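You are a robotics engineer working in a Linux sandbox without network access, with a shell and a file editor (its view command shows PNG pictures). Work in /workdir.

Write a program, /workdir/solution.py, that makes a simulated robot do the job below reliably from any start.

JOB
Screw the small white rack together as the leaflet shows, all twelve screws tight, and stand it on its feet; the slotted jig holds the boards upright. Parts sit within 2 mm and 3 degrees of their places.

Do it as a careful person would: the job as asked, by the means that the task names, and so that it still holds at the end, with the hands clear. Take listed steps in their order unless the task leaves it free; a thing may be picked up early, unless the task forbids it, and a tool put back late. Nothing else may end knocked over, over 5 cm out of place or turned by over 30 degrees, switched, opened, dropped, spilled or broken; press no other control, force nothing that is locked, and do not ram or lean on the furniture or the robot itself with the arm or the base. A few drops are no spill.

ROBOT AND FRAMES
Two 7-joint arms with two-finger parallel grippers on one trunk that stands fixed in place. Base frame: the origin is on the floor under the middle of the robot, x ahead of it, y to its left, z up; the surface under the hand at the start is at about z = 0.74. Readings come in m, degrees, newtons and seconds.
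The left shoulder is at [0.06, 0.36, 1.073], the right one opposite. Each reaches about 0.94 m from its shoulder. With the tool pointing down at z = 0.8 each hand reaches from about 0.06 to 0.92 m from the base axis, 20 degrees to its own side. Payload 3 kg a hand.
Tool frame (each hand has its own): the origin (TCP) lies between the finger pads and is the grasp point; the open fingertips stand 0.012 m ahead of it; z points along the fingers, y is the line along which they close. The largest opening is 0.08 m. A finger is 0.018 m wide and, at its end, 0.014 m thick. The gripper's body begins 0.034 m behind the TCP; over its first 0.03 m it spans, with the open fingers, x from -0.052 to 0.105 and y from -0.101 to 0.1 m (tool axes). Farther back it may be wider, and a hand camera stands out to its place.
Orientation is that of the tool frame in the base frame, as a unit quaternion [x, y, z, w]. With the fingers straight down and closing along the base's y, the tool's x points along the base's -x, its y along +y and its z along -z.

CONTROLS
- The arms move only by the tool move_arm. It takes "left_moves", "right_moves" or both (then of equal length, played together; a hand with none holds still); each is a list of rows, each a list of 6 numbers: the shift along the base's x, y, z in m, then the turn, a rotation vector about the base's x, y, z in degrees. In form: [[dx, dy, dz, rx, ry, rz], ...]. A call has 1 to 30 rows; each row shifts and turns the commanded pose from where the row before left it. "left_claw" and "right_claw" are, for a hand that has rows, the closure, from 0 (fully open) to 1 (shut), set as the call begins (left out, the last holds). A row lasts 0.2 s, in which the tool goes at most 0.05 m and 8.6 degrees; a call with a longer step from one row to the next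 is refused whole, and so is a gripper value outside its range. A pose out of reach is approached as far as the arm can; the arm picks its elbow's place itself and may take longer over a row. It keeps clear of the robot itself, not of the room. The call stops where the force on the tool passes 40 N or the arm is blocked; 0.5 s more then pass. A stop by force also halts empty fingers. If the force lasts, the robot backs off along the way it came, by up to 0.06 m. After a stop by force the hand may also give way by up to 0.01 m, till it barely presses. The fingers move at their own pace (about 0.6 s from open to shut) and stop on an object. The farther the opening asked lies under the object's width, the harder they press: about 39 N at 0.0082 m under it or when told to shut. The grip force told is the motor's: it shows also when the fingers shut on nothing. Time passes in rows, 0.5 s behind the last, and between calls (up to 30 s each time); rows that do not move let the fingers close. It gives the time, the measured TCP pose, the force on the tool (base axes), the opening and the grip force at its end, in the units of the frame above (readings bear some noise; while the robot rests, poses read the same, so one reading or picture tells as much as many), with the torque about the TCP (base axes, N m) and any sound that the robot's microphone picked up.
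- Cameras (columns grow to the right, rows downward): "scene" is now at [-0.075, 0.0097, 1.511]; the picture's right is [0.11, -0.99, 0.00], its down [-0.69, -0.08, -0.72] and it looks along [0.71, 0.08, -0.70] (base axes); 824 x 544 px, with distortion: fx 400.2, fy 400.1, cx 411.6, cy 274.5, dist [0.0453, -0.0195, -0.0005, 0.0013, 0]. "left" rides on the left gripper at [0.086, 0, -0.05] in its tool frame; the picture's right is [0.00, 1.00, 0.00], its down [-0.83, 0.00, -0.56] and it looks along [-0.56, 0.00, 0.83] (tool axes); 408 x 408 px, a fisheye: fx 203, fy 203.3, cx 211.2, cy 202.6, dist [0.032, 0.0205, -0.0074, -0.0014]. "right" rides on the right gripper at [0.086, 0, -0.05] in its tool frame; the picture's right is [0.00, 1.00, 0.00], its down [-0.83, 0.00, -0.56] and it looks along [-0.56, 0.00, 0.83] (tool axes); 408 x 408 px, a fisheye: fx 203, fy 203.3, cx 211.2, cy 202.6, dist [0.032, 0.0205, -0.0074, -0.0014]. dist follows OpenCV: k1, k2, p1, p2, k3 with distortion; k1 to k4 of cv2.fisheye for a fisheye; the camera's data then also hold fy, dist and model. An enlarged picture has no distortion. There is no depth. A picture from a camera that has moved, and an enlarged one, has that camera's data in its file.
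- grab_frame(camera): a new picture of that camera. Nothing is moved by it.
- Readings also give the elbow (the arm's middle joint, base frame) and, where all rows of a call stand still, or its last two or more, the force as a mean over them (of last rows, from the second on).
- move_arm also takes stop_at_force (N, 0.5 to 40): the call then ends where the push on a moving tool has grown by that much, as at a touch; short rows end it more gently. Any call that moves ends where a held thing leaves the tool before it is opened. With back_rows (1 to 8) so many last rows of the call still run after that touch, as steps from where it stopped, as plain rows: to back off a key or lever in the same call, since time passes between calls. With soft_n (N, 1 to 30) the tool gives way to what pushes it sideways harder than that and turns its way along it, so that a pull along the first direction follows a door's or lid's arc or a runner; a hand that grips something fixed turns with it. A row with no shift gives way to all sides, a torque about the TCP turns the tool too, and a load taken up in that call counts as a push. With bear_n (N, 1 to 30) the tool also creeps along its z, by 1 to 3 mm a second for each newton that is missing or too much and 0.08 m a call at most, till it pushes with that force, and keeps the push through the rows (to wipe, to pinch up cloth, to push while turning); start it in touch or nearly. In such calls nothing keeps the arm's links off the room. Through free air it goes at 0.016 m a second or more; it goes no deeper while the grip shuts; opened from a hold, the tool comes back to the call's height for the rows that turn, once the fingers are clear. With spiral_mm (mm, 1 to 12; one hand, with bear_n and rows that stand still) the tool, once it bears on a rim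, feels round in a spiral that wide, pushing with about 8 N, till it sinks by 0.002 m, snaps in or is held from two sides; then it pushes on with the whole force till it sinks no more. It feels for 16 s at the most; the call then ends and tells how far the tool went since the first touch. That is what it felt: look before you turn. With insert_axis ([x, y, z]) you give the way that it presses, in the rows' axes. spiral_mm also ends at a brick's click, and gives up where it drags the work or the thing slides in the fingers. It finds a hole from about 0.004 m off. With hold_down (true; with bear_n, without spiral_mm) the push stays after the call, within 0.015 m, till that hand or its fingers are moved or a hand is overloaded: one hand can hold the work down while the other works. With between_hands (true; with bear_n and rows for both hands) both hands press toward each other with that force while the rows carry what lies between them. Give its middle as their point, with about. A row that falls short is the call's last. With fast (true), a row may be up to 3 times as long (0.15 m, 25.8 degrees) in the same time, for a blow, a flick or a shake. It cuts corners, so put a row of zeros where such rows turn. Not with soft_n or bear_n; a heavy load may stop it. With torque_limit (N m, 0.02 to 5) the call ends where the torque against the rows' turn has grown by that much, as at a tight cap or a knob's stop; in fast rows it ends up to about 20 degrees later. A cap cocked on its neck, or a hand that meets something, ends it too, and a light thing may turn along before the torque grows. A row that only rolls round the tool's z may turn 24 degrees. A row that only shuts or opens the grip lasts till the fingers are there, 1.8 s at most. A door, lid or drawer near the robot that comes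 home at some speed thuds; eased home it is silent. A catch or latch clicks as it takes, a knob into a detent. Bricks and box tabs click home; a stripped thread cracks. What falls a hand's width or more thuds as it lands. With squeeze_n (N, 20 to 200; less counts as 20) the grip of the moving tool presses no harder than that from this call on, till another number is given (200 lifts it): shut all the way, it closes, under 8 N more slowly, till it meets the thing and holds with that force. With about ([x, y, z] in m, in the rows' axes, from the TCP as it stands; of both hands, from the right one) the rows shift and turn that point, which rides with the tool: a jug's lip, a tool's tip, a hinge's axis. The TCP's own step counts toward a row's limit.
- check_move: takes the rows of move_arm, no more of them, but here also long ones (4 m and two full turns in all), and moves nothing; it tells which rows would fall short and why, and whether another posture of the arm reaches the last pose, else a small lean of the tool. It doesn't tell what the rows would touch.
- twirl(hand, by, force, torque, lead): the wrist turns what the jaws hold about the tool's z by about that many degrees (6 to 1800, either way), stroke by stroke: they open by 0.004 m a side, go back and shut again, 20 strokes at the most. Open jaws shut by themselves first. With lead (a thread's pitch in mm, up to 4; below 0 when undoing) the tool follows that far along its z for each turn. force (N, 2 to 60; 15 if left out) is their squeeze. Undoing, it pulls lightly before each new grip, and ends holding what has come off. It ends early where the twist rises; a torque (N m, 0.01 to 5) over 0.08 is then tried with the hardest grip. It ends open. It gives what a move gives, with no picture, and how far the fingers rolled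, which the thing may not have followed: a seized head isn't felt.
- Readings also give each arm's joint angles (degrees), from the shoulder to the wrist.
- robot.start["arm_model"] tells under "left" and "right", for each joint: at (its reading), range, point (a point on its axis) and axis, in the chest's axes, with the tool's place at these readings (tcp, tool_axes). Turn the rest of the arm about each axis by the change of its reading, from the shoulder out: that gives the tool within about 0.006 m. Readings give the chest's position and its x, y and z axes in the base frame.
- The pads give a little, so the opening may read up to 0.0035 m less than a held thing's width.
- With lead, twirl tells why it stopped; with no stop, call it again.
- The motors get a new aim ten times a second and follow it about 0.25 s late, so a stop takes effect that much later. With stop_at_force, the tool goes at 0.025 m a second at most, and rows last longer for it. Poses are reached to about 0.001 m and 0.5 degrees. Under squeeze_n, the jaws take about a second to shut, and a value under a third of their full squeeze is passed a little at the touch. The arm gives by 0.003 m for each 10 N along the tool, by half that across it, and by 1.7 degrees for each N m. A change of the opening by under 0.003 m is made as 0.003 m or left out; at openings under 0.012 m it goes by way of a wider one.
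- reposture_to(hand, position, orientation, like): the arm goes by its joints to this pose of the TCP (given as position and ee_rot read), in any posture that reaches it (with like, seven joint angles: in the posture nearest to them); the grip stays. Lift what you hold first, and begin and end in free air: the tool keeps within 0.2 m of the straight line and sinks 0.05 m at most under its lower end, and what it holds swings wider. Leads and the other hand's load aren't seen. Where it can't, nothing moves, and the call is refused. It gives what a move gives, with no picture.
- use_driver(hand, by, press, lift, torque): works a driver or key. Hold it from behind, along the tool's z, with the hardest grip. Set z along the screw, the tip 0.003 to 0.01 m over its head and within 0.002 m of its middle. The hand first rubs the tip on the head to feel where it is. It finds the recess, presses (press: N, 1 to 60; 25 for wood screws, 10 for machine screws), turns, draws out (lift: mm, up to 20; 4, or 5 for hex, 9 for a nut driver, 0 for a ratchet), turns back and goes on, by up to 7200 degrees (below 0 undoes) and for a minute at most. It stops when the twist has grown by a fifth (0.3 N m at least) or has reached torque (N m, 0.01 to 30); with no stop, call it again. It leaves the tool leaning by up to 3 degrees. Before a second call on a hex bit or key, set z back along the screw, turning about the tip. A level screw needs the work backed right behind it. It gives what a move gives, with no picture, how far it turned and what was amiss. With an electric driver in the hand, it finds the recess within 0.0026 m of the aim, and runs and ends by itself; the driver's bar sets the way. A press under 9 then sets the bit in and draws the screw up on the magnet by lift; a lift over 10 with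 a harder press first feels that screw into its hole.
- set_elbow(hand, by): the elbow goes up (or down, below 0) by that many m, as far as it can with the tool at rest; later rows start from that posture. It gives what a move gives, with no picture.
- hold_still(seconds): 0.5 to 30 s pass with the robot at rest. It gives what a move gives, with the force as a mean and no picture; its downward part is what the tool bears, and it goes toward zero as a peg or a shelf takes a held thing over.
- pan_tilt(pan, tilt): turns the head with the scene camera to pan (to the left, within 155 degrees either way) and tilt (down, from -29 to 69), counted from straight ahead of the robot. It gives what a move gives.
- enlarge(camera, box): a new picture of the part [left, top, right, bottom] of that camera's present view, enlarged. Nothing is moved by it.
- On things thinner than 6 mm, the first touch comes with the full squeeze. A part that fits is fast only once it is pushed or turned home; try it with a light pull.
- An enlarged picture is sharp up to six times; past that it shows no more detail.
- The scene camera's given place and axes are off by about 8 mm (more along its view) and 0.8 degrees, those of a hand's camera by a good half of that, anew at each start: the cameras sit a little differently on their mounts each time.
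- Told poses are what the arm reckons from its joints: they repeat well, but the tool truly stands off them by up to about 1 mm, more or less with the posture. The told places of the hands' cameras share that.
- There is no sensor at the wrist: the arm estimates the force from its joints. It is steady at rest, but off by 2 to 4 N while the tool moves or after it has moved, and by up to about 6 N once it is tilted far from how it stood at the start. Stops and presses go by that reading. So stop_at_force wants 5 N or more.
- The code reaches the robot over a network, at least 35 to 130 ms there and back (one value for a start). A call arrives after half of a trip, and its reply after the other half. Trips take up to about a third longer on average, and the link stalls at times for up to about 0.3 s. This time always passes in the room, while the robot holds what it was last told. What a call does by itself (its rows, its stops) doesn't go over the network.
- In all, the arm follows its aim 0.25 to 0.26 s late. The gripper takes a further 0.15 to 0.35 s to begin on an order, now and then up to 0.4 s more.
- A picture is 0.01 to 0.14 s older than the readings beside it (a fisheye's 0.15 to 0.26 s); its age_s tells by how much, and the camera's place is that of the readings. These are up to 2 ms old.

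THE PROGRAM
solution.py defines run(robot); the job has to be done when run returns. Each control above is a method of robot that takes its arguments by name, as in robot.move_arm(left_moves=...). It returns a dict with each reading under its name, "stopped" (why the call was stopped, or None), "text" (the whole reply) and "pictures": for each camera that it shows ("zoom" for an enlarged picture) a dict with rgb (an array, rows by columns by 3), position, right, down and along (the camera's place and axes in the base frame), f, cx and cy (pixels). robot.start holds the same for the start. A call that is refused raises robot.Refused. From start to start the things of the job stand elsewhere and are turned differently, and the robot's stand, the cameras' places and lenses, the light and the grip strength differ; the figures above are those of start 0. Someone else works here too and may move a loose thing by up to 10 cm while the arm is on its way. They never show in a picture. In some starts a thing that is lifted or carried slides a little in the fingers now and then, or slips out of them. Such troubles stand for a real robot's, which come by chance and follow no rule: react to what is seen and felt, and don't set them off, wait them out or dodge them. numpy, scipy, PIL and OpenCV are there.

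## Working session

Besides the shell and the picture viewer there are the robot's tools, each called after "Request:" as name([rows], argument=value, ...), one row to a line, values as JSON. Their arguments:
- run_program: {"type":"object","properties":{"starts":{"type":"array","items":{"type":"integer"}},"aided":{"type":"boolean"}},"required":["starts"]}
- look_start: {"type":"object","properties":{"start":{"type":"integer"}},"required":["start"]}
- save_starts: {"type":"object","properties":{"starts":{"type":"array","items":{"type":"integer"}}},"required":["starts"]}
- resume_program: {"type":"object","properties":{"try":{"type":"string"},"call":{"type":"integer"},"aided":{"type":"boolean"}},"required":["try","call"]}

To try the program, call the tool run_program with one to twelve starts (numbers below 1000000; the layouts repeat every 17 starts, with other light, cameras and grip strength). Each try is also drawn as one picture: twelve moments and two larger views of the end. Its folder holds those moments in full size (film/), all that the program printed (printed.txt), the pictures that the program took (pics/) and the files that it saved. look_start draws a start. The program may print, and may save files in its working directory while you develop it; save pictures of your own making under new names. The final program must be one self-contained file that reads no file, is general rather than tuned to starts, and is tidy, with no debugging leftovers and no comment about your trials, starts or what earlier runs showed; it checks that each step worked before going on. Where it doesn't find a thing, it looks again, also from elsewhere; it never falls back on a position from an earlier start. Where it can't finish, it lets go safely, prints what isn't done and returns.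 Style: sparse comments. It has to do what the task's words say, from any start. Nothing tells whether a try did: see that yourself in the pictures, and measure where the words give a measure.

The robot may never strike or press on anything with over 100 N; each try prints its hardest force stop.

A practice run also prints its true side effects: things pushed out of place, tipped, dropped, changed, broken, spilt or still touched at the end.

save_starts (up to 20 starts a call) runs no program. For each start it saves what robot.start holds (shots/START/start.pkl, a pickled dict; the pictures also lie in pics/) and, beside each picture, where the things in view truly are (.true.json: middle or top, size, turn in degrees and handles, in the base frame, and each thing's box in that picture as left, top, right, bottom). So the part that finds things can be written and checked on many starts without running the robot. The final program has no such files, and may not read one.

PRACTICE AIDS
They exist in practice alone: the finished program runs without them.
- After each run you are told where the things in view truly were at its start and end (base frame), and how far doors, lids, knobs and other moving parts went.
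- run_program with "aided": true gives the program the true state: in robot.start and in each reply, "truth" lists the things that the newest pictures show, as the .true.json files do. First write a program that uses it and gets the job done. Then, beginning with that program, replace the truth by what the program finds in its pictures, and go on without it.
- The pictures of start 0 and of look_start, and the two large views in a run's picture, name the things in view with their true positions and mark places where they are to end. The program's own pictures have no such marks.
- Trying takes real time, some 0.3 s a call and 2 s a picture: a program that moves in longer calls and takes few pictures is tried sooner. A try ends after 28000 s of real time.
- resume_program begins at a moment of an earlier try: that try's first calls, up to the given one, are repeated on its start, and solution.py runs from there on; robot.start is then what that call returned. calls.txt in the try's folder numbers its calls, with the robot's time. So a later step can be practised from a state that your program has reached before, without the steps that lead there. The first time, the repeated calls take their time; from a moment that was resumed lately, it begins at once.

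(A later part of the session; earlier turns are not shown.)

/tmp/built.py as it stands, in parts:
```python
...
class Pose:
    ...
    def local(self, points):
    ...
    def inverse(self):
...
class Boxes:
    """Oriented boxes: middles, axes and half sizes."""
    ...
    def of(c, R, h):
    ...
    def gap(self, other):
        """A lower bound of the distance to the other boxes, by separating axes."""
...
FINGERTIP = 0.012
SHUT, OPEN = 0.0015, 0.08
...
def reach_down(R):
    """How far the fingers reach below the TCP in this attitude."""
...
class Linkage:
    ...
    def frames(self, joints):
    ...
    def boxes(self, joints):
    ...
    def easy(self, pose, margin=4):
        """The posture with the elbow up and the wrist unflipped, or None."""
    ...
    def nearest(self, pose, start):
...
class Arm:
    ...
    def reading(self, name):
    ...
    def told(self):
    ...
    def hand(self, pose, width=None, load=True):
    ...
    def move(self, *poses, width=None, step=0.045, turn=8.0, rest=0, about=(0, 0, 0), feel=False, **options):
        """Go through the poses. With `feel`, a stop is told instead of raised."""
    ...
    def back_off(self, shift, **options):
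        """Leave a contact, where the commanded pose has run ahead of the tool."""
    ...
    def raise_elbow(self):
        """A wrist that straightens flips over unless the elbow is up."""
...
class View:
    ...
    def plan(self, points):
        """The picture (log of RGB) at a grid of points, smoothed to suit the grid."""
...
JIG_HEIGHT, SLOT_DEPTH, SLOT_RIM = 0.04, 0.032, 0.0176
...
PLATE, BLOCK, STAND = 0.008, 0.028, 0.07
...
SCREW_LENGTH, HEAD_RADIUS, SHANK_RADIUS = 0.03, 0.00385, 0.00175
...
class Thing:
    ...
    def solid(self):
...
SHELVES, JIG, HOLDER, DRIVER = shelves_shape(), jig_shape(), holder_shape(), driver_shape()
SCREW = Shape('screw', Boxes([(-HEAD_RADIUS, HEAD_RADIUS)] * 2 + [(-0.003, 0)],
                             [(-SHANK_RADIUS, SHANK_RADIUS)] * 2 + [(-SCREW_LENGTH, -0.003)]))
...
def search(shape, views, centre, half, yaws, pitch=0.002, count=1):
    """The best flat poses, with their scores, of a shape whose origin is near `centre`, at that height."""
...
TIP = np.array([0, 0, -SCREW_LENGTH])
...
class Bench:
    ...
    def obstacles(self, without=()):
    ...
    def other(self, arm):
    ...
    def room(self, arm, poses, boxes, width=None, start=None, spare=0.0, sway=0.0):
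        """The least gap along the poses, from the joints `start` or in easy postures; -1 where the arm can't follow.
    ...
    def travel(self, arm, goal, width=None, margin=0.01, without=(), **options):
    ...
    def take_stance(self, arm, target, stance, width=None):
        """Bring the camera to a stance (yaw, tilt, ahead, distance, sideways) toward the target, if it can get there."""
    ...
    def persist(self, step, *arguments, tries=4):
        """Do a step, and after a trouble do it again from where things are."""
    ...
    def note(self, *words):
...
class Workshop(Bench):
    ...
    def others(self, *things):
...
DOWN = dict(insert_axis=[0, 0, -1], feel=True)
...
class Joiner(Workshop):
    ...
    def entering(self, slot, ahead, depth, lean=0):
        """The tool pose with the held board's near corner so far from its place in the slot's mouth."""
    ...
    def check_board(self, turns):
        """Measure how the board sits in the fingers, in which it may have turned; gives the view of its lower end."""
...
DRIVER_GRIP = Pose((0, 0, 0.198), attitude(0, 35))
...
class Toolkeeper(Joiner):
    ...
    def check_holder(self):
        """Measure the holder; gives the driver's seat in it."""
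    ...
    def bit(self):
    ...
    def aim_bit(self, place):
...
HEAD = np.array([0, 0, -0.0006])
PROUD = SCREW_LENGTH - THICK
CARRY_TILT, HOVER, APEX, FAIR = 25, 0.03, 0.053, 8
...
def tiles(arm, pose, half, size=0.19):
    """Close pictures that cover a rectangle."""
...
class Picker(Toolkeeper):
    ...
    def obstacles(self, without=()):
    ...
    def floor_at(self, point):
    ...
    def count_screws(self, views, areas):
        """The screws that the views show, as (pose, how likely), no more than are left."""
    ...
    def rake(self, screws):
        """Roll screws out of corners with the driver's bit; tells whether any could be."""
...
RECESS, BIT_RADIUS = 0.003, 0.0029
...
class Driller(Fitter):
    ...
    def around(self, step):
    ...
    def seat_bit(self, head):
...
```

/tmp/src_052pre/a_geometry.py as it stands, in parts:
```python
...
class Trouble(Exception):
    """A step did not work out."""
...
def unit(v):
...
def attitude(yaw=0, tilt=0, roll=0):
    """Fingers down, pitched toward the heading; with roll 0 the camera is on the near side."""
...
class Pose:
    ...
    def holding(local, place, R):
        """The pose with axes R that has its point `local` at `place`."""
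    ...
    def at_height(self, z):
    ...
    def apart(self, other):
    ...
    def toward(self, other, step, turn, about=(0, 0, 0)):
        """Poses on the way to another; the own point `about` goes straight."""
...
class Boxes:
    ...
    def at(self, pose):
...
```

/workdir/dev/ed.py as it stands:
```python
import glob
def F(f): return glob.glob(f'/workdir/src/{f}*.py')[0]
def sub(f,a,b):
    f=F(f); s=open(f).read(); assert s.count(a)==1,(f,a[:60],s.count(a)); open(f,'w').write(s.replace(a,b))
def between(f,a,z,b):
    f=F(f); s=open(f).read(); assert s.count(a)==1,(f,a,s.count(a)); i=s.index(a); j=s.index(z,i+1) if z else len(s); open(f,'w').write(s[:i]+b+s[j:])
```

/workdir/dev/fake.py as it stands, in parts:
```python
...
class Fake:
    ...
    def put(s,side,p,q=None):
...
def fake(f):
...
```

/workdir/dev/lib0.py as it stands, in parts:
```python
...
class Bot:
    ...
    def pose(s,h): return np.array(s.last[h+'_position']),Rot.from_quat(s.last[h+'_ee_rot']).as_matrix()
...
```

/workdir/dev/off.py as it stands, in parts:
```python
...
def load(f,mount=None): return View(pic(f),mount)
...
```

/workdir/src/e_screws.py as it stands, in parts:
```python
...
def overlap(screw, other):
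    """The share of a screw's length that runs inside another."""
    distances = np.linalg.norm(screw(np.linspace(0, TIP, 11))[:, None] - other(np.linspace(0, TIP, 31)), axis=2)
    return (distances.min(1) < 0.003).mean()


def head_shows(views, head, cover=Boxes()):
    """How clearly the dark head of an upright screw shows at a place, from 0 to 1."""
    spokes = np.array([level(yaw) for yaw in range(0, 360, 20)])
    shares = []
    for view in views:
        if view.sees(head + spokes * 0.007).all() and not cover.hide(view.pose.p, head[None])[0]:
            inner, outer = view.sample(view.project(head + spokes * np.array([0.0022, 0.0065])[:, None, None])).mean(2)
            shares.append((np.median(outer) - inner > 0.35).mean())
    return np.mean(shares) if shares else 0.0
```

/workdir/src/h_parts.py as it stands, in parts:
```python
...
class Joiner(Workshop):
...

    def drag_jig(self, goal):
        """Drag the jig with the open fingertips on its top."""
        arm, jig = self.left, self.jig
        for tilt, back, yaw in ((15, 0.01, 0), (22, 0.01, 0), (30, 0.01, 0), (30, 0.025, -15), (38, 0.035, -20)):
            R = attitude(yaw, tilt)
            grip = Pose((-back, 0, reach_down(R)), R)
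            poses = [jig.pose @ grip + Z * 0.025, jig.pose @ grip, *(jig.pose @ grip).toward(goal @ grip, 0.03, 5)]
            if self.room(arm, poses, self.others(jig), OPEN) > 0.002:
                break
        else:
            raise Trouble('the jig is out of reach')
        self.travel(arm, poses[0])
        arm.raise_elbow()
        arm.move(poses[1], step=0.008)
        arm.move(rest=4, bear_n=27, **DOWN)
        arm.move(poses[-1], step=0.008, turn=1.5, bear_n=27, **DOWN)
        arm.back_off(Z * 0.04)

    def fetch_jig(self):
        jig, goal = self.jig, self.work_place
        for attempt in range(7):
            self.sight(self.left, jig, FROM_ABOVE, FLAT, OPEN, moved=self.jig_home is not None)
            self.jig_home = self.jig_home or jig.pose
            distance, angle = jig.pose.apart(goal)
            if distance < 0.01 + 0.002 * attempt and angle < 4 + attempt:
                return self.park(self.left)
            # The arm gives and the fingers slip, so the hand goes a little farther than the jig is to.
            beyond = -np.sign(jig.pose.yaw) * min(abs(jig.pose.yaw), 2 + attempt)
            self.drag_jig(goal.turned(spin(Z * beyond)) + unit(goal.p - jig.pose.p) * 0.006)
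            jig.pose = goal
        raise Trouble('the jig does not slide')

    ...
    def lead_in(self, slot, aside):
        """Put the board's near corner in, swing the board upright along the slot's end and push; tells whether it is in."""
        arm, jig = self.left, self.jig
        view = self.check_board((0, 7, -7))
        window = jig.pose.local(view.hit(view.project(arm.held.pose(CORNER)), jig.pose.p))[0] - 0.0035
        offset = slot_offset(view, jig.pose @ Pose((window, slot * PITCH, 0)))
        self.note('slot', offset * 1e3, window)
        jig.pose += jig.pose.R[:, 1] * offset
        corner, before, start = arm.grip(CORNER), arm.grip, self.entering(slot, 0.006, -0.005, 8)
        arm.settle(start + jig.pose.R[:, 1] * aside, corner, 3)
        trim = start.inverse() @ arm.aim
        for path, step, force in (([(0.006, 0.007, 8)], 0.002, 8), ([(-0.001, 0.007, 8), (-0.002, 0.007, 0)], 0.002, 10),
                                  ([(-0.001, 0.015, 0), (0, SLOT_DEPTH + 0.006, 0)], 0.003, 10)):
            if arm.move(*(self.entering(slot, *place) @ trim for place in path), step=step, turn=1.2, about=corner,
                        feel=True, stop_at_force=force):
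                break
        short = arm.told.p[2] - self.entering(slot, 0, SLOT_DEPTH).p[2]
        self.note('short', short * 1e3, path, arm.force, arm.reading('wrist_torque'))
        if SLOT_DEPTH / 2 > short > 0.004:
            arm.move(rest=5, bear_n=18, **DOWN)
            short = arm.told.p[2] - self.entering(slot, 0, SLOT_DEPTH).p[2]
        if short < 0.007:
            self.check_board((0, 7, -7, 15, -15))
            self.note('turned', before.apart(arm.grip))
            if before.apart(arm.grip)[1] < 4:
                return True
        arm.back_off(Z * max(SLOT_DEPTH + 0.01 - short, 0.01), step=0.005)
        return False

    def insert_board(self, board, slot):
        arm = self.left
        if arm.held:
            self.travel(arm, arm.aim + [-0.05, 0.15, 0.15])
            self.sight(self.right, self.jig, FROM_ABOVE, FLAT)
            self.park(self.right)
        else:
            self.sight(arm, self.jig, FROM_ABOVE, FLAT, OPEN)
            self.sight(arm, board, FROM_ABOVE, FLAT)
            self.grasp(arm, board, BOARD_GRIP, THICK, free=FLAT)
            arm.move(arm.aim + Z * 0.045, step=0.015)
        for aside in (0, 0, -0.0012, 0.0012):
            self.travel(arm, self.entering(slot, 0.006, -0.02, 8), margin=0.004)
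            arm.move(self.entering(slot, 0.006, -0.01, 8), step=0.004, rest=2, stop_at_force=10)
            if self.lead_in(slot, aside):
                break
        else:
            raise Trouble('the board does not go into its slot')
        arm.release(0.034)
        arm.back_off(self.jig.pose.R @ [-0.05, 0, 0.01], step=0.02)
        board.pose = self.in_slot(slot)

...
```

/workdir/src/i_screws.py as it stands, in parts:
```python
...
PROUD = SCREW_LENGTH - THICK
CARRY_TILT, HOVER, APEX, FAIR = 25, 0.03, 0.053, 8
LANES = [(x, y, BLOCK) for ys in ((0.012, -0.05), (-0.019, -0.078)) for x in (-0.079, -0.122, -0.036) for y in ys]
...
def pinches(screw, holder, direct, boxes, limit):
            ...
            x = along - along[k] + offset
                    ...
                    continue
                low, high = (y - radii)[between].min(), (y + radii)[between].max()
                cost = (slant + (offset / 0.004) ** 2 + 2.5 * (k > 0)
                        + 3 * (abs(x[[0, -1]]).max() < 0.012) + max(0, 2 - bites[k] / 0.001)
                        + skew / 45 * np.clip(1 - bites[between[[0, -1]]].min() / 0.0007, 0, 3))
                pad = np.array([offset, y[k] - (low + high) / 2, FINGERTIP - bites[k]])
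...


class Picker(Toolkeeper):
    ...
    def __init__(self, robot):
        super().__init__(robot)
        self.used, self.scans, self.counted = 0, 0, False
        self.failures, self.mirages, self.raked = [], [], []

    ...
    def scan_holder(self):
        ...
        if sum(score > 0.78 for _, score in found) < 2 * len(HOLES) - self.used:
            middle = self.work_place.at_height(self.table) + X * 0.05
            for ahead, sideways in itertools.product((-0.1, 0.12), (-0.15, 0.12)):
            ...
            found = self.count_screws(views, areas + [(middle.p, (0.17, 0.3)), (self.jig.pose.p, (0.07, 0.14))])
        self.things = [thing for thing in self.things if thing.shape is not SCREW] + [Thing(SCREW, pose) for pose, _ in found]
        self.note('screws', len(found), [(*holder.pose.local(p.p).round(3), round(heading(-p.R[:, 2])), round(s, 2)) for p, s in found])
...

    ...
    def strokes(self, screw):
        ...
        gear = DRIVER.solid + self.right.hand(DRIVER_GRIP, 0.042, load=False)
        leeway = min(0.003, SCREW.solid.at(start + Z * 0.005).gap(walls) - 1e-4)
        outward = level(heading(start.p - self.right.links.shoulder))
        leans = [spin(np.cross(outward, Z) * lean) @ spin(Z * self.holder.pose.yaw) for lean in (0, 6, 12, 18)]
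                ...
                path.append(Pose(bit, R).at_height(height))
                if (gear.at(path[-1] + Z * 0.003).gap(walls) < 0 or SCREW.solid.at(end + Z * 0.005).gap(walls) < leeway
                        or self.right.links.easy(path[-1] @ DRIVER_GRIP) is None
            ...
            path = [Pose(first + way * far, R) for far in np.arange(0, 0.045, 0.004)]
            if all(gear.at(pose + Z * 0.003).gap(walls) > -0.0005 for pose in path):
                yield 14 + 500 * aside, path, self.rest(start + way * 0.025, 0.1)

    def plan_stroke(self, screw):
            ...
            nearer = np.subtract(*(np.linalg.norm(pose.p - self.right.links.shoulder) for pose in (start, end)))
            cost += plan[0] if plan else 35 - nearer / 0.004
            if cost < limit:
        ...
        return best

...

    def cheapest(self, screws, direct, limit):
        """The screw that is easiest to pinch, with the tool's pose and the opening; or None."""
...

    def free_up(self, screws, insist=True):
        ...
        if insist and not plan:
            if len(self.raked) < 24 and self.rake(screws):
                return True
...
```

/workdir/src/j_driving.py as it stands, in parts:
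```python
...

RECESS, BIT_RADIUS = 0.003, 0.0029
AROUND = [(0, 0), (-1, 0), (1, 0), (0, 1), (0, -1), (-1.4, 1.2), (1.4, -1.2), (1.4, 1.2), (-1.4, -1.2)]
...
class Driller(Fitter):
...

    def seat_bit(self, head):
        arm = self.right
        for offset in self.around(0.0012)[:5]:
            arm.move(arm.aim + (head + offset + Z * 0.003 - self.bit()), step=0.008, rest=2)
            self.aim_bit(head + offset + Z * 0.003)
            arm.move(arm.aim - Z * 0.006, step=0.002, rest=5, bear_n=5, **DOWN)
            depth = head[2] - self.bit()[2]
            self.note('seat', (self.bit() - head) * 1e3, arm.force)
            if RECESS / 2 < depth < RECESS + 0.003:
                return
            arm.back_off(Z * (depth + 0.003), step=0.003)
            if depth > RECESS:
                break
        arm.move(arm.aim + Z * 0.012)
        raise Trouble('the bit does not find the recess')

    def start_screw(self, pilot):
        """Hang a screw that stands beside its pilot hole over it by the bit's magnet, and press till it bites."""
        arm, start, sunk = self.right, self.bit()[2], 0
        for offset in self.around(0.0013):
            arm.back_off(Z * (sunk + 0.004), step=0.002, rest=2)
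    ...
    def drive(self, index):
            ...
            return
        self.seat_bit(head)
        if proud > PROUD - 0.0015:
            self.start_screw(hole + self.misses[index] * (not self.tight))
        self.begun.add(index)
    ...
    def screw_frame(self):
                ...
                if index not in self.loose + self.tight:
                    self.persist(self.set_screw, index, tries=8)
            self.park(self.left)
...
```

```bash
cd /workdir; for s in 81 82 90 91; do echo == $s; grep -B2 -A1 "passed its limit" runs/053_start$s/moves.txt | sed 's/stopped in row \([0-9]*\) .*passed its limit at/STOP\1/' | cut -c1-200; done; grep -i "hardest" -r runs/053_start*/printed.txt | head
```

```text
== 81
223 move_arm l [0.833, 0.0247, 0.9885] q [22.0, 58.6, 4.6, 43.8, -8.0, 63.2, 14.8] F [-0.9, 0.7, -0.8] w 0.0799  
227 move_arm l [0.838, 0.0224, 0.8206] q [26.1, 68.6, -2.9, 52.3, -10.9, 39.8, 34.0] F [-0.7, 0.0, 0.7] w 0.0799  
228 move_arm l [0.8377, 0.0226, 0.7949] q [26.1, 72.1, -3.0, 49.8, -10.9, 39.1, 34.3] F [-1.6, -0.2, 2.1] w 0.0799 STOP4 40 N (the readings are from after the  
229 move_arm l [0.7578, 0.0414, 1.0902] q [22.5, 29.2, 3.7, 80.7, -8.2, 50.9, 18.0] F [-1.2, 0.3, -0.7] w 0.0799  
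--
1154 move_arm r [0.6101, -0.355, 0.7568] q [-11.6, 34.3, 10.4, 124.4, -15.2, 22.3, -191.8] F [-1.0, -0.5, -0.8] w 0.0221  
1156 move_arm r [0.6099, -0.354, 0.7558] q [-11.4, 34.5, 10.4, 124.4, -15.2, 22.2, -191.7] F [-1.8, -0.7, -0.6] w 0.0221  
1157 move_arm r [0.6101, -0.3542, 0.751] q [-11.3, 35.2, 10.2, 124.1, -15.5, 21.8, -191.5] F [-0.2, -1.8, 1.3] w 0.0221 STOP4 40 N (the readings are from after the 
1158 move_arm r [0.6097, -0.3542, 0.751] q [-11.3, 35.1, 10.2, 124.2, -15.5, 21.8, -191.5] F [0.4, -0.2, 1.3] w 0.0027  
--
1310 move_arm r [0.8114, -0.3545, 0.7653] q [2.0, 55.3, -2.3, 84.1, 17.3, 27.9, -37.5] F [0.0, 0.1, 0.5] w 0.0211  
1311 move_arm r [0.8136, -0.3543, 0.7604] q [2.0, 56.3, -2.3, 83.1, 17.1, 28.0, -37.4] F [1.0, 1.2, 0.0] w 0.0211 stopped in row 4 (right hand): the force on the tool changed by as much as was asked; 
1312 move_arm r [0.8126, -0.3544, 0.7626] q [1.9, 55.8, -2.1, 83.6, 17.2, 27.7, -37.5] F [1.4, -0.3, -1.0] w 0.0075 STOP1 40 N (the readings are from after the 
1313 move_arm r [0.8058, -0.3581, 0.7905] q [1.8, 51.2, -2.3, 87.6, 17.0, 28.4, -37.6] F [0.6, -0.9, 0.0] w 0.0075  
== 82
235 move_arm l [0.6261, 0.0445, 0.7946] q [46.6, 39.3, -16.5, 112.7, 2.0, 17.7, 39.1] F [0.4, 1.0, 1.1] w 0.08  
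236 move_arm l [0.627, 0.0433, 0.7942] q [46.7, 39.6, -16.6, 112.4, 2.0, 17.6, 39.3] F [-5.6, 4.7, 25.3] w 0.08  
237 move_arm l [0.6167, 0.043, 0.7943] q [45.0, 37.9, -14.4, 115.6, 0.2, 14.2, 34.0] F [0.6, 1.2, 0.9] w 0.08 STOP6 40 N (the readings are from after the  
238 move_arm l [0.6167, 0.0438, 0.8337] q [46.0, 32.7, -15.7, 117.1, -0.7, 17.9, 34.0] F [0.7, 1.6, -0.5] w 0.08  
== 90
575 move_arm l [0.7558, 0.308, 0.7898] q [-19.0, 52.1, 22.7, 88.7, 10.6, 44.3, -103.3] F [-0.5, 1.8, 0.3] w 0.0297  
576 move_arm l [0.7556, 0.308, 0.7895] q [-18.9, 52.1, 22.7, 88.7, 10.6, 44.4, -103.3] F [-0.8, 1.6, 0.0] w 0.016  
577 move_arm l [0.7552, 0.3075, 0.7887] q [-18.9, 52.1, 22.7, 88.8, 10.6, 44.3, -103.2] F [0.7, 2.2, -1.1] w 0.0157 STOP1 40 N (the readings are from after the  
578 set_elbow l [0.7553, 0.3073, 0.7889] q [-12.3, 50.4, 14.7, 88.3, 19.6, 45.7, -108.2] F [1.0, 1.1, 0.8] w 0.016  
== 91
257 move_arm l [0.8411, 0.0525, 0.7956] q [20.9, 68.9, 2.8, 55.5, -19.8, 37.0, 39.4] F [0.4, 0.5, 0.5] w 0.0799  
258 move_arm l [0.8428, 0.0511, 0.7954] q [21.2, 69.8, 2.4, 54.1, -19.8, 37.3, 39.7] F [-10.7, 4.6, 25.4] w 0.0799  
259 move_arm l [0.6561, 0.047, 0.7953] q [33.0, 40.6, -7.2, 110.2, -29.3, 10.2, 53.9] F [-0.8, 0.1, 0.7] w 0.0799 STOP24 40 N (the readings are from after the 
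260 move_arm l [0.6566, 0.0479, 0.8341] q [31.5, 35.4, -5.3, 112.1, -28.1, 13.6, 51.6] F [0.2, -0.4, 0.1] w 0.0799  
```

```bash
cd /workdir; tail -8 runs/053_start91/moves.txt | cut -c1-170; tail -5 runs/053_start91/printed.txt | cut -c1-200; cat > /tmp/r1.py <<'E'
exec(open('/workdir/dev/fake.py').read())
j=fake('runs/053_start91/ck_5.pkl'); a=j.right
import re
l=[l for l in open('runs/053_start91/moves.txt') if ' r [' in l][-1]
q=np.array(eval(re.search(r'q (\[.*?\])',l)[1])); p=a.links.frames(q)[-1]
j.robot.put('right',p,q); j.state=dict(j.robot.st); a.aim=a.told
a.held,a.grip,a.held_width=j.driver,DRIVER_GRIP.inverse(),0.04; j.state['right_grip_width']=j.robot.st['right_grip_width']=0.04
print(p.p,q,a.flipped,j.holder.pose.p, 'bit',j.holder.pose.local(j.bit()))
B=j.obstacles()
for z in np.arange(0,0.25,0.03):
    u=p+Z*z; e=a.links.easy(u,0); n=a.links.nearest(u,q)
    print(round(z,2),None if e is None else e.round(),None if n is None else n.round(),round(a.hand(u).gap(B),4), None if n is None else round(a.links.boxes(n).gap(B),4))
try: print(j.check_holder())
except Exception as e: print(repr(e))
E
python3 /tmp/r1.py
```

```text
622 move_arm r [0.8736, -0.2123, 1.0211] q [5.4, 39.7, 6.5, 80.3, -20.2, 26.8, 24.2] F [-1.6, -1.6, -1.0] w 0.0421  
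623 move_arm r [0.8952, -0.1585, 0.97] q [9.9, 50.8, 5.8, 68.3, -24.0, 28.3, 29.8] F [-1.7, -2.3, -1.1] w 0.0421  
624 move_arm r [0.895, -0.1586, 0.9473] q [10.2, 52.6, 5.1, 68.5, -24.3, 26.5, 30.5] F [-1.4, -1.5, -1.7] w 0.0421  
626 move_arm r [0.8966, -0.1589, 0.9476] q [10.2, 52.9, 5.2, 67.9, -24.2, 26.8, 30.3] F [-1.2, -1.5, -3.1] w 0.0421  
627 move_arm r [0.8961, -0.1589, 0.9397] q [10.3, 53.5, 4.9, 68.0, -24.4, 26.0, 30.6] F [-1.3, -1.7, -2.6] w 0.0421  
628 move_arm r [0.9395, -0.1564, 0.9396] q [10.9, 69.2, 7.0, 39.7, -20.7, 38.1, 23.6] F [-2.2, -1.3, -3.6] w 0.0421  
629 move_arm r [0.9401, -0.1557, 0.9698] q [11.0, 67.4, 7.3, 38.6, -20.1, 41.0, 22.8] F [-2.0, -2.3, -2.8] w 0.0421  
630 move_arm r [0.94, -0.1559, 1.0206] q [11.5, 66.6, 7.7, 32.8, -18.8, 47.4, 20.7] F [-2.3, -1.6, -1.5] w 0.0421  
    self.persist(self.return_driver)
    ~~~~~~~~~~~~^^^^^^^^^^^^^^^^^^^^
  File "solution.py", line 1169, in persist
    raise Failure(trouble) from None
<run_path>.Failure: no clear way for the right hand
[ 0.94   -0.1557  1.021 ] [ 11.5  66.6   7.7  32.8 -18.8  47.4  20.7] False [ 0.7809 -0.2513  0.7394] bit [0.1588 0.0965 0.0837]
0.0 None None 0.03 None
0.03 None None 0.0436 None
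0.06 None None 0.0653 None
0.09 None None 0.0755 None
0.12 None None 0.0858 None
0.15 None None 0.096 None
0.18 None None 0.1063 None
0.21 None None 0.1166 None
0.24 None None 0.1216 None
Barred('no clear way for the right hand')
```

```bash
cd /workdir; grep " screws " runs/053_start89/notes.txt | sed 's/np.float64//g; s/[()]//g' | tail -11 | cut -c1-200; python3 - <<'E'
import pickle,numpy as np
L=pickle.load(open('runs/053_start89/log.pkl','rb'))
prev=None
for l in L:
    if 190<=l['n']<=330:
        S=[(t['centre'],t['tilt']) for t in l['truth'] if t['name']=='black screw' and 'size' in t and t['centre'][1]<-0.39]
        if S and S!=prev and len(S)>=4: print(l['n'],l['cam'],sorted(S)); prev=S
E
awk '$1>=251 && $1<=286' runs/053_start89/moves.txt | cut -c1-150
```

```text
 463.4 #327 screws 11 [-0.141, -0.117, 0.005, 103, 1.0, -0.04, -0.104, 0.005, -84, 1.0, -0.011, -0.106, 0.005, -15, 1.0, -0.074, -0.077, 0.032, 9, 1.0, -0.076, -0.018, 0.032, -1, 0.99, -0.073, -0.049,
 525.6 #346 STEP 5 lay out the screws cpu 150 wall 21:44:13
1674.5 #1211 screws 2 [0.05, -0.094, 0.005, -176, 1.0, 0.049, -0.094, 0.005, 175, 0.87]
1744.4 #1253 screws 2 [0.051, -0.094, 0.005, -176, 1.0, 0.05, -0.094, 0.005, 175, 0.91]
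1813.9 #1295 screws 2 [0.05, -0.094, 0.005, -176, 0.99, 0.049, -0.094, 0.005, 175, 0.89]
1909.0 #1350 screws 2 [0.05, -0.094, 0.005, -175, 1.0, 0.049, -0.094, 0.005, 174, 0.8]
1995.8 #1403 screws 2 [0.051, -0.094, 0.005, -176, 1.0, 0.049, -0.094, 0.005, 175, 0.87]
2079.6 #1450 screws 2 [0.05, -0.094, 0.005, -176, 1.0, 0.049, -0.094, 0.005, 175, 0.85]
2153.2 #1492 screws 2 [0.05, -0.094, 0.005, -176, 1.0, 0.05, -0.094, 0.005, 175, 0.86]
2247.1 #1548 screws 2 [0.051, -0.093, 0.005, -175, 0.99, 0.05, -0.094, 0.005, 175, 0.87]
2373.2 #1605 screws 2 [0.051, -0.095, 0.005, -179, 1.0, 0.05, -0.095, 0.005, 172, 0.85]
215 right [([0.635, -0.403, 0.743], 86), ([0.742, -0.418, 0.743], 86), ([0.783, -0.41, 0.743], 86), ([0.829, -0.404, 0.743], 86)]
287 right [([0.635, -0.403, 0.743], 86), ([0.742, -0.418, 0.743], 86), ([0.783, -0.41, 0.743], 86), ([0.829, -0.404, 0.743], 86), ([0.868, -0.592, 0.743], 86)]
300 right [([0.635, -0.403, 0.743], 86), ([0.742, -0.418, 0.743], 86), ([0.783, -0.41, 0.743], 86), ([0.829, -0.404, 0.743], 86)]
252 set_elbow r [0.7023, -0.3184, 0.8094] q [-6.6, 38.2, 10.8, 105.2, -10.6, 37.5, 9.8] F [0.5, -0.1, -0.5] w 0.0  
253 move_arm r [0.7871, -0.2444, 0.7895] q [1.9, 52.9, 9.1, 82.2, -12.2, 41.1, 15.6] F [1.2, 0.0, 0.2] w 0.03  
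255 move_arm r [0.7893, -0.2458, 0.7657] q [2.1, 56.1, 8.6, 80.2, -12.3, 39.9, 15.5] F [0.2, 0.3, 2.0] w 0.03  
257 move_arm r [0.7895, -0.247, 0.7656] q [2.0, 56.0, 8.6, 80.3, -12.3, 39.8, 15.4] F [0.4, 0.6, 2.0] w 0.03  
258 move_arm r [0.7896, -0.2468, 0.761] q [2.1, 56.7, 8.6, 79.8, -12.3, 39.6, 15.3] F [0.6, 0.4, 2.4] w 0.03 stopped in row 4 (right hand): the force 
259 move_arm r [0.7899, -0.2478, 0.7612] q [2.1, 56.6, 8.5, 79.9, -12.3, 39.6, 15.3] F [0.6, 0.1, 1.7] w 0.0065  
260 move_arm r [0.7868, -0.2478, 0.7899] q [1.8, 52.7, 8.9, 82.4, -11.9, 41.0, 15.2] F [0.4, -0.4, 0.3] w 0.0065  
261 move_arm r [0.7035, -0.3772, 0.8074] q [-10.2, 37.1, 8.7, 109.1, -10.1, 29.6, 4.7] F [-0.1, 0.8, 1.1] w 0.0065  
262 move_arm r [0.7035, -0.3769, 0.7868] q [-9.7, 39.6, 8.0, 108.3, -10.6, 27.9, 5.1] F [0.5, 0.0, 0.5] w 0.0065  
263 move_arm r [0.7045, -0.3772, 0.7799] q [-9.6, 40.5, 7.9, 107.8, -10.6, 27.4, 5.0] F [1.4, -0.5, 2.9] w 0.0062  
264 move_arm r [0.7043, -0.3776, 0.7799] q [-9.7, 40.5, 8.0, 107.8, -10.6, 27.5, 4.9] F [-0.2, -0.7, 5.7] w 0.0151  
265 move_arm r [0.7035, -0.3769, 0.8076] q [-10.1, 37.0, 8.6, 109.1, -9.9, 29.7, 4.6] F [1.0, -0.3, -1.1] w 0.0154  
266 move_arm r [0.7036, -0.377, 0.8077] q [-10.1, 37.0, 8.6, 109.1, -9.9, 29.7, 4.5] F [1.0, -0.3, -0.8] w 0.0  
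268 move_arm r [0.7879, -0.2951, 0.8729] q [-22.4, 49.2, 35.5, 85.4, -34.8, 50.5, -156.3] F [1.2, -0.2, 1.6] w 0.04  
269 move_arm r [0.7879, -0.2957, 0.7906] q [-19.6, 57.0, 31.3, 83.3, -38.1, 44.4, -154.7] F [1.0, -0.8, -0.2] w 0.04  
271 move_arm r [0.7903, -0.2955, 0.7665] q [-18.5, 60.0, 30.2, 81.2, -38.8, 43.2, -154.6] F [0.6, -0.4, 0.9] w 0.04  
273 move_arm r [0.791, -0.2942, 0.7663] q [-18.4, 60.2, 30.2, 80.8, -38.8, 43.4, -154.6] F [0.6, -0.6, 0.7] w 0.04  
274 move_arm r [0.7918, -0.2941, 0.761] q [-18.1, 60.9, 29.9, 80.2, -38.9, 43.2, -154.6] F [0.8, 0.3, 1.2] w 0.04 stopped in row 4 (right hand): the f
275 move_arm r [0.7918, -0.2941, 0.761] q [-18.1, 60.9, 29.9, 80.3, -38.9, 43.2, -154.6] F [0.7, 0.3, 1.1] w 0.0289  
276 move_arm r [0.789, -0.2945, 0.7905] q [-19.3, 57.1, 31.2, 82.9, -37.9, 44.6, -154.8] F [1.9, -0.2, 0.4] w 0.0289  
277 set_elbow r [0.789, -0.2941, 0.7907] q [-9.4, 53.1, 18.0, 84.1, -22.5, 40.5, -162.3] F [0.8, -0.1, 0.8] w 0.0289  
278 move_arm r [0.7723, -0.2971, 0.9559] q [-12.3, 34.9, 21.7, 89.7, -17.1, 53.0, -155.2] F [2.2, -0.6, 0.0] w 0.0165 stopped in row 6 (right hand): t
279 move_arm r [0.7724, -0.2967, 0.9557] q [-12.3, 34.9, 21.7, 89.7, -17.2, 53.0, -155.2] F [1.9, -0.3, 0.3] w 0.0  
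280 set_elbow r [0.7725, -0.2967, 0.9559] q [3.2, 32.9, 2.6, 90.1, -3.6, 51.5, -162.9] F [0.8, 0.4, -0.7] w 0.0  
281 move_arm r [0.6315, -0.1373, 1.014] q [34.8, 8.5, -13.3, 121.6, -1.3, 35.1, 11.9] F [1.7, -1.0, 1.2] w 0.0  
286 move_arm r [0.8001, -0.1065, 1.0136] q [27.3, 38.4, -11.0, 76.1, 5.4, 51.0, 7.2] F [0.8, 0.6, 1.4] w 0.0  
```

```bash
cd /workdir; rm -rf /tmp/src_053post; cp -r src /tmp/src_053post; cat > /tmp/ed1.py <<'E'
exec(open('/workdir/dev/ed.py').read())
# ---- seat
between('j_d','    def seat_bit(self, head):','    def start_screw','''    def seat_bit(self, head):
        """Set the bit down on and around the head's middle till it sinks well below the top, as seen or as felt."""
        arm, top, offsets = self.right, head[2], self.around(0.0012)
        for offset in offsets[:5] + offsets[:3]:
            above = np.r_[head[:2], top + 0.003] + offset
            arm.move(arm.aim + (above - self.bit()), step=0.008, rest=2)
            self.aim_bit(above)
            arm.move(arm.aim - Z * 0.006, step=0.002, rest=5, bear_n=5, **DOWN)
            depth = top - self.bit()[2]
            self.note('seat', (self.bit() - head) * 1e3, arm.force)
            if RECESS / 2 < depth < RECESS + 0.003:
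                return
            arm.back_off(Z * (max(depth, 0) + 0.003), step=0.003)
            if depth > RECESS:
                break
            top = min(top - min(depth, 0), head[2] + RECESS)
        arm.move(arm.aim + Z * 0.012)
        raise Trouble('the bit does not find the recess')

''')
sub('j_d','''        self.seat_bit(head)
        if proud > PROUD - 0.0015:
''','''        # A screw that stands in its pilot hole sinks no farther by itself, however low the pictures put it.
        if proud > STANDING - 0.0025 and index not in self.begun:
            head[2] = max(head[2], hole[2] + STANDING)
        self.seat_bit(head)
        if self.bit()[2] > hole[2] + STANDING - 0.0006:
''')
sub('j_d','RECESS, BIT_RADIUS = 0.003, 0.0029','RECESS, BIT_RADIUS, STANDING = 0.003, 0.0029, 0.0128')
# ---- boards
between('h_p',"        short = arm.told.p[2] - self.entering(slot, 0, SLOT_DEPTH).p[2]\n        self.note(",'    def insert_board','''
        def short():
            return arm.told.p[2] - self.entering(slot, 0, SLOT_DEPTH).p[2]

        self.note('short', short() * 1e3, path, arm.force, arm.reading('wrist_torque'))
        if SLOT_DEPTH / 2 > short() > 0.004:
            arm.move(rest=5, bear_n=18, **DOWN)
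        self.check_board((0, 7, -7, 15, -15))
        self.note('turned', before.apart(arm.grip), short() * 1e3)
        if short() < 0.007 and before.apart(arm.grip)[1] < 4:
            return True
        arm.back_off(Z * max(SLOT_DEPTH + 0.01 - short(), 0.01), step=0.005)
        return False

''')
sub('h_p',"step=0.004, rest=2, stop_at_force=10)\n            if self.lead_in","step=0.004, rest=2, feel=True, stop_at_force=10)\n            if self.lead_in")
# ---- dragging
between('h_p','    def drag_jig(self, goal):','    def fetch_jig','''    def drag(self, arm, first, *poses):
        """Press the open fingertips on a thing's top at the first pose, and drag it through the others."""
        self.travel(arm, first + Z * 0.025, OPEN)
        arm.raise_elbow()
        arm.move(first + Z * 0.004, step=0.008)
        arm.move(rest=5, bear_n=26, **DOWN)
        for pose in poses:
            arm.move(pose, step=0.008, turn=1.5, feel=True, bear_n=26, **DOWN)
        arm.back_off(Z * 0.04)

    def drag_jig(self, goal):
        arm, jig = self.left, self.jig
        for tilt, back, yaw in ((15, 0.01, 0), (22, 0.01, 0), (30, 0.01, 0), (30, 0.025, -15), (38, 0.035, -20)):
            R = attitude(yaw, tilt)
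            first, last = (pose @ Pose((-back, 0, reach_down(R)), R) for pose in (jig.pose, goal))
            if self.room(arm, [first + Z * 0.025, first, *first.toward(last, 0.03, 5)], self.others(jig), OPEN) > 0.002:
                return self.drag(arm, first, last)
        raise Trouble('the jig is out of reach')

''')
# ---- retreat from the edge of the reach
sub('f_','''        arm.raise_elbow()
        way = None if''','''        if arm.links.nearest(arm.aim, arm.joints) is None:
            arm.back_off(unit(arm.links.shoulder - arm.aim.p) * 0.04, step=0.01, stop_at_force=8)
        arm.raise_elbow()
        way = None if''')
# ---- duplicates
between('e_s','    distances = np.linalg.norm(screw(np.linspace(0, TIP, 11))','\n\n\ndef head_shows','''    apart = screw(np.linspace(0, TIP, 11))[:, None] - other(np.linspace(0, TIP, 31))
    distances = np.linalg.norm(apart * [1, 1, 0.5], axis=2)
    return 1.0 if distances[0, 0] < HEAD_RADIUS else (distances.min(1) < 0.003).mean()''')
sub('e_s','''"""The share of a screw's length that runs inside another."""''','''"""The share of a screw's length that runs inside another; heights are less sure and count half."""''')
# ---- pinch risks
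sub('i_s','''                cost = (slant + (offset / 0.004) ** 2 + 2.5 * (k > 0)
                        + 3 * (abs(x[[0, -1]]).max() < 0.012) + max(0, 2 - bites[k] / 0.001)
''','''                # A screw that swings far slides off the pads, and one held by its ends may shoot out.
                outermost = abs(x[[0, -1]]).max()
                risk = (5 + max(0, outermost - 0.006) / 0.0007 if outermost < 0.012 else
                        max(0, (skew - 60) / 7 + x[0] * np.sign(x[-1] - x[0]) / 0.0014) * (k == 0))
                cost = (slant + risk + (offset / 0.004) ** 2 + 2.5 * (k > 0) + max(0, 2 - bites[k] / 0.001)
''')
# ---- wide search
between('i_s','''            middle = self.work_place.at_height(self.table) + X * 0.05''','''        self.things = [thing for thing in self.things if thing.shape is not SCREW] +''','''            middle, beyond = self.work_place.at_height(self.table).p + X * 0.05, holder.pose.p - Y * 0.36
            for ahead, place in itertools.product((-0.1, 0.12), (middle + Y * 0.12, middle - Y * 0.15, beyond)):
                if self.take_stance(arm, place + [ahead, shift, 0], (0, 15, -1, 0.42, 0)):
                    views += tiles(arm, Pose(place + X * (ahead + 0.05)), (0.15, 0.18))
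            found = self.count_screws(views, areas + [(middle, (0.17, 0.3)), (beyond, (0.22, 0.13)), (self.jig.pose.p, (0.07, 0.14))])
''')
# ---- strokes
sub('i_s','''        leeway = min(0.003, SCREW.solid.at(start + Z * 0.005).gap(walls) - 1e-4)
''','''        floor = self.floor_at(start(TIP / 3))
        fences = walls[(walls.c + walls.h)[:, 2] > floor + 0.004]
        leeway = min(0.003, SCREW.solid.at(start).gap(fences) - 1e-4)
''')
sub('i_s',"SCREW.solid.at(end + Z * 0.005).gap(walls) < leeway","SCREW.solid.at(end).gap(fences) < leeway")
sub('i_s','''            if all(gear.at(pose + Z * 0.003).gap(walls) > -0.0005 for pose in path):
''','''            if (floor > self.table + 0.004 and self.right.links.easy(path[-1] @ DRIVER_GRIP) is not None
                    and all(gear.at(pose + Z * 0.003).gap(walls) > -0.0005 for pose in path)):
''')
sub('i_s',"cost += plan[0] if plan else 35 - nearer / 0.004","cost += plan[0] if plan else 35 - nearer / 0.004 + 25 * (nearer < -0.012)")
sub('i_s','''    def cheapest(self''','''    def sweep(self, screws):
        """Shift the holder toward a screw that lies along its side, and back, which leaves a gap; tells whether it did."""
        arm, holder, boxes = self.right, self.holder.pose, self.others(self.holder)
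        for screw in screws:
            x, y, z = holder.local(screw.pose([HEAD, TIP])).T
            shift = holder.R[:, 1] * np.sign(y[0]) * SWEEP
            if (z.max() > PLATE or abs(x).min() > 0.14 or not 0.085 < abs(y).max() < 0.103
                    or HOLDER.solid.at(holder + shift * 1.3 + Z * 0.002).gap(
                        self.others(self.holder, self.driver, self.hand_driver, *self.screws)) < 0.001):
                continue
            for ahead, aside, tilt in itertools.product(np.arange(-0.016, -0.125, -0.008), (0, 0.015, -0.015, 0.03, -0.03), (8, 20)):
                R = attitude(0, tilt)
                pose = holder @ Pose.holding(Z * FINGERTIP, (ahead, aside, 0), R).at_height(BLOCK + reach_down(R))
                if self.room(arm, [pose + Z * 0.025, pose], boxes, OPEN) > 0.003:
                    self.note('sweep', x, y, ahead, aside, tilt)
                    self.counted, self.sweeps = False, self.sweeps + 1
                    self.drag(arm, pose, pose + shift, pose - shift / 10)
                    return True
        return False

    def cheapest(self''')
sub('i_s',"if len(self.raked) < 24 and self.rake(screws):","if self.sweeps < 6 and self.sweep(screws) or len(self.raked) < 30 and self.rake(screws):")
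sub('i_s',"self.used, self.scans, self.counted = 0, 0, False","self.used, self.scans, self.sweeps, self.counted = 0, 0, 0, False")
sub('i_s',"CARRY_TILT, HOVER, APEX, FAIR = 25, 0.03, 0.053, 8","CARRY_TILT, HOVER, APEX, SWEEP, FAIR = 25, 0.03, 0.053, 0.032, 8")
sub('j_d',"self.persist(self.set_screw, index, tries=8)","self.persist(self.set_screw, index, tries=14)")
E
python3 /tmp/ed1.py; grep -n "class Boxes" -A95 src/a_geometry.py | sed -n 1,100p
```

```text
138:class Boxes:
139-    """Oriented boxes: middles, axes and half sizes."""
140-
141-    def __init__(self, *spans):
142-        spans = np.array(spans, float).reshape(-1, 3, 2)
143-        self.c, self.h = spans.mean(2), np.ptp(spans, axis=2) / 2
144-        self.R = np.tile(np.eye(3), (len(spans), 1, 1))
145-
146-    @staticmethod
147-    def of(c, R, h):
148-        boxes = Boxes()
149-        boxes.c, boxes.R, boxes.h = c, R, h
150-        return boxes
151-
152-    def __add__(self, other):
153-        return Boxes.of(*(np.concatenate([getattr(self, k), getattr(other, k)]) for k in 'cRh'))
154-
155-    def at(self, pose):
156-        return Boxes.of(pose(self.c), pose.R @ self.R, self.h)
157-
158-    def grown(self, margin):
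159-        return Boxes.of(self.c, self.R, self.h + margin)
160-
161-    def near(self, point, distance):
162-        outside = np.maximum(abs(np.einsum('bki,bk->bi', self.R, point - self.c)) - self.h, 0)
163-        keep = np.linalg.norm(outside, axis=1) < distance
164-        return Boxes.of(self.c[keep], self.R[keep], self.h[keep])
165-
166-    def corners(self):
167-        signs = np.array(list(itertools.product((-1, 1), repeat=3)))
168-        return (self.c[:, None] + np.einsum('bij,bkj->bki', self.R, self.h[:, None] * signs)).reshape(-1, 3)
169-
170-    def gap(self, other):
171-        """A lower bound of the distance to the other boxes, by separating axes."""
172-        if not len(self.c) or not len(other.c):
173-            return 1.0
174-        C = np.einsum('aki,bkj->abij', self.R, other.R)
175-        t = np.einsum('aki,abk->abi', self.R, other.c[None] - self.c[:, None])
176-        A, ha, hb = abs(C), self.h[:, None], other.h[None]
177-        gaps = np.maximum((abs(t) - ha - (A * hb[:, :, None]).sum(3)).max(2),
178-                          (abs((C * t[..., None]).sum(2)) - hb - (A * ha[..., None]).sum(2)).max(2))
179-        a, b = np.nonzero(gaps < 0.03)
180-        if len(a):
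181-            C, A, t, ha, hb = C[a, b], A[a, b], t[a, b, :, None], self.h[a, :, None], other.h[b, None]
182-            i, j = [1, 2, 0], [2, 0, 1]
183-            cross = (abs(t[:, j] * C[:, i] - t[:, i] * C[:, j]) - ha[:, i] * A[:, j] - ha[:, j] * A[:, i]
184-                     - hb[..., i] * A[..., j] - hb[..., j] * A[..., i])
185-            sine = np.sqrt(np.maximum(1 - C * C, 0))
186-            cross = np.where(sine > 0.02, cross / np.maximum(sine, 0.02), -1)
187-            gaps[a, b] = np.maximum(gaps[a, b], cross.max((1, 2)))
188-        return gaps.min()
189-
190-    def edges(self):
191-        """Each edge as its two ends and the outward normals of its two faces."""
192-        found = []
193-        for c, R, h in zip(self.c, self.R, self.h):
194-            for axis, s, t in itertools.product(range(3), (-1, 1), (-1, 1)):
195-                i, j = (axis + 1) % 3, (axis + 2) % 3
196-                middle = c + s * h[i] * R[:, i] + t * h[j] * R[:, j]
197-                found.append([middle - h[axis] * R[:, axis], middle + h[axis] * R[:, axis], s * R[:, i], t * R[:, j]])
198-        return np.array(found)
199-
200-    def hide(self, eye, points):
201-        """Which of the points lie behind a box, seen from the eye; a box right at the eye is the camera's own."""
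202-        start = np.einsum('bki,bk->bi', self.R, eye - self.c)[None]
203-        way = np.einsum('bki,nk->nbi', self.R, points - eye)
204-        way = np.where(abs(way) < 1e-9, 1e-9, way)
205-        near, far = (-self.h + 3e-4 - start) / way, (self.h - 3e-4 - start) / way
206-        enter, leave = np.minimum(near, far).max(2), np.maximum(near, far).min(2)
207-        return ((enter < leave) & (enter < 1) & (enter * np.linalg.norm(way, axis=2) > 0.015)).any(1)
```

```bash
cd /workdir; cat > /tmp/ed2.py <<'E'
exec(open('/workdir/dev/ed.py').read())
sub('a_','''    def at(self, pose):
        return Boxes.of(pose(self.c)''','''    def __getitem__(self, keep):
        return Boxes.of(self.c[keep], self.R[keep], self.h[keep])

    def at(self, pose):
        return Boxes.of(pose(self.c)''')
sub('a_','''        keep = np.linalg.norm(outside, axis=1) < distance
        return Boxes.of(self.c[keep], self.R[keep], self.h[keep])
''','''        return self[np.linalg.norm(outside, axis=1) < distance]
''')
E
python3 /tmp/ed2.py; cat dev/b.sh; cat dev/rec.py; grep " CK " runs/053_start91/notes.txt runs/053_start75/notes.txt runs/053_start89/notes.txt 2>/dev/null | head -20; python3 /tmp/s1.py | tail -3; python3 /tmp/s2.py | tail -3; python3 /tmp/s3.py 2>&1 | tail -3
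```

```text
#!/bin/bash
# b.sh [checkpoint.pkl] <<< code : all src + dev helpers + CK + stdin -> solution.py
cd /workdir; { cat src/[a-y]_*.py dev/rec.py; if [ -n "$1" ]; then python -c "import base64,zlib,sys;print('CK=zlib.decompress(base64.b64decode(%r))'%base64.b64encode(zlib.compress(open('$1','rb').read())).decode())"; fi; cat -; } > solution.py; python -m py_compile solution.py

import pickle,time,io,sys,types,base64,zlib,traceback
np.set_printoptions(precision=4,suppress=True,linewidth=170)
class Recorder:
    """dev only: keeps pictures, with tags, and truth"""
    def __init__(s,robot,n=0): s.r=robot; s.start=robot.start; s.Refused=robot.Refused; s.log=[]; s.tag=''; s.truth=[]; s.n=n; s.job=None
    def __getattr__(s,name):
        def f(**k):
            s.n+=1
            r=getattr(s.r,name)(**k)
            if 'truth' in r: s.truth=r['truth']
            s.last=r
            if 'left_position' in r and s.job is not None:
                with open('moves.txt','a') as f: print(s.n,name,*[f'{a[0]} {np.round(r[a+"_position"],4).tolist()} q {r[a+"_joint angles"]} F {r[a+"_ft_force"]} w {r[a+"_grip_width"]}' for a in('left','right') if a+'_moves' in k or k.get('hand')==a],str(r.get('stopped') or '')[:110],r.get('sound') or '',file=f)
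            if name=='enlarge' and s.job is not None:
                j=s.job; s.log.append(dict(tag=s.tag,cam=k['camera'],n=s.n,truth=r.get('truth'),t=j.state['t'],
                    mount=(j.scene_fix if k['camera']=='scene' else getattr(j,k['camera']).mount).__dict__,
                    things=[(t.shape.name,t.pose.p,t.pose.R) for t in j.things],width={a.side:a.width for a in(j.left,j.right)}))
            return r
        return f
def _named():
    d={k:v for k,v in globals().items() if isinstance(v,(type,Shape)) and not k.startswith('_') and (isinstance(v,Shape) or v.__module__==Pose.__module__)}
    d.update({'FRAMES0':FRAMES[0],'FRAMES1':FRAMES[1]}); return d
class _P(pickle.Pickler):
    def persistent_id(s,o):
        if isinstance(o,Recorder): return 'rec'
        return s.ids.get(id(o))
def checkpoint(job,name):
    f=io.BytesIO(); p=_P(f,2); p.ids={id(v):k for k,v in _named().items()}
    state,lens=job.state,job.lens
    job.state={k:v for k,v in state.items() if k!='pictures'}
    job.lens={c:{k:(v.shape if k=='rgb' else v) for k,v in l.items()} for c,l in lens.items()}
    p.dump((job.robot.n,job)); job.state,job.lens=state,lens
    open(f'ck_{name}.pkl','wb').write(f.getvalue()); job.note('CK',name); savelog(job)
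def savelog(job): pickle.dump(job.robot.log,open('log.pkl','wb'))
def restore(robot,data):
    rec=Recorder(robot); d=_named()
    class U(pickle.Unpickler):
        def persistent_load(s,k): return rec if k=='rec' else d[k]
    rec.n,job=U(io.BytesIO(data)).load(); rec.job=job
    for l in job.lens.values(): l['rgb']=np.zeros(l['rgb'],np.uint8)
    return job
def fresh(robot,cls):
    rec=Recorder(robot); rec.job=cls(rec); return rec.job
def tru(job,word):
    for t in job.robot.truth:
        if word in t['name'] and 'size' in t: print('   T',t['name'],t['centre'],t['yaw'],t['tilt'])
def guarded(job,f):
    try: f()
    except Exception: traceback.print_exc(limit=-4,file=sys.stdout)
    savelog(job)
def trn(job,word,near,r=0.03):
    for t in job.robot.truth:
        if word in t['name'] and 'size' in t and np.linalg.norm(np.array(t['centre'])-near)<r: print('   T',t['name'],t['centre'],'tilt',t['tilt'])
def _note(self,*words):
    with open('notes.txt','a') as f: print(f'{self.state["t"]:6.1f} #{self.robot.n}',*words,file=f)
Bench.note=_note
runs/053_start91/notes.txt:  81.0 #63 CK 1
runs/053_start91/notes.txt:  81.0 #65 CK 2
runs/053_start91/notes.txt: 120.2 #100 CK 3
runs/053_start91/notes.txt: 370.8 #249 CK 4
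runs/053_start91/notes.txt: 398.1 #267 CK 5
runs/053_start89/notes.txt:  80.8 #63 CK 1
runs/053_start89/notes.txt:  80.8 #65 CK 2
runs/053_start89/notes.txt: 122.0 #102 CK 3
runs/053_start89/notes.txt: 498.2 #328 CK 4
runs/053_start89/notes.txt: 525.6 #346 CK 5
runs/053_start89/notes.txt: 525.6 #346 CK 6
runs/053_start89/notes.txt: 641.6 #434 CK 7
runs/053_start89/notes.txt: 753.3 #567 CK 8
runs/053_start89/notes.txt:1287.5 #946 CK 9
runs/053_start89/notes.txt:1337.9 #969 CK 10
runs/053_start89/notes.txt:1409.2 #1032 CK 11
jig
runs/050_start60/ck_11.pkl [1, 1, 1, 1, 1, 1, 1, 1, 1, 1, 1] 31
    screws 0 []
runs/050_start65/ck_11.pkl [1, 1, 1, 1, 1, 1, 1, 1, 1, 1, 1] 30
    if self.sweeps < 6 and self.sweep(screws) or len(self.raked) < 30 and self.rake(screws):
       ^^^^^^^^^^^
AttributeError: 'Builder' object has no attribute 'sweeps'. Did you mean: 'sweep'?Traceback (most recent call last):
  File "/tmp/s1.py", line 4, in <module>
    print('jig'); j=fake('runs/049_start58/ck_4.pkl'); j.fetch_jig(); print(j.jig.pose.p,j.state['t'])
                                                       ~~~~~~~~~~~^^
  File "/tmp/built.py", line 1458, in fetch_jig
    self.drag_jig(goal.turned(spin(Z * beyond)) + unit(goal.p - jig.pose.p) * 0.006)
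    ~~~~~~~~~~~~~^^^^^^^^^^^^^^^^^^^^^^^^^^^^^^^^^^^^^^^^^^^^^^^^^^^^^^^^^^^^^^^^^^^
  File "/tmp/built.py", line 1445, in drag_jig
    return self.drag(arm, first, last)
           ~~~~~~~~~^^^^^^^^^^^^^^^^^^
  File "/tmp/built.py", line 1436, in drag
    arm.move(pose, step=0.008, turn=1.5, feel=True, bear_n=26, **DOWN)
    ~~~~~~~~^^^^^^^^^^^^^^^^^^^^^^^^^^^^^^^^^^^^^^^^^^^^^^^^^^^^^^^^^^
TypeError: __main__.Arm.move() got multiple values for keyword argument 'feel'
```

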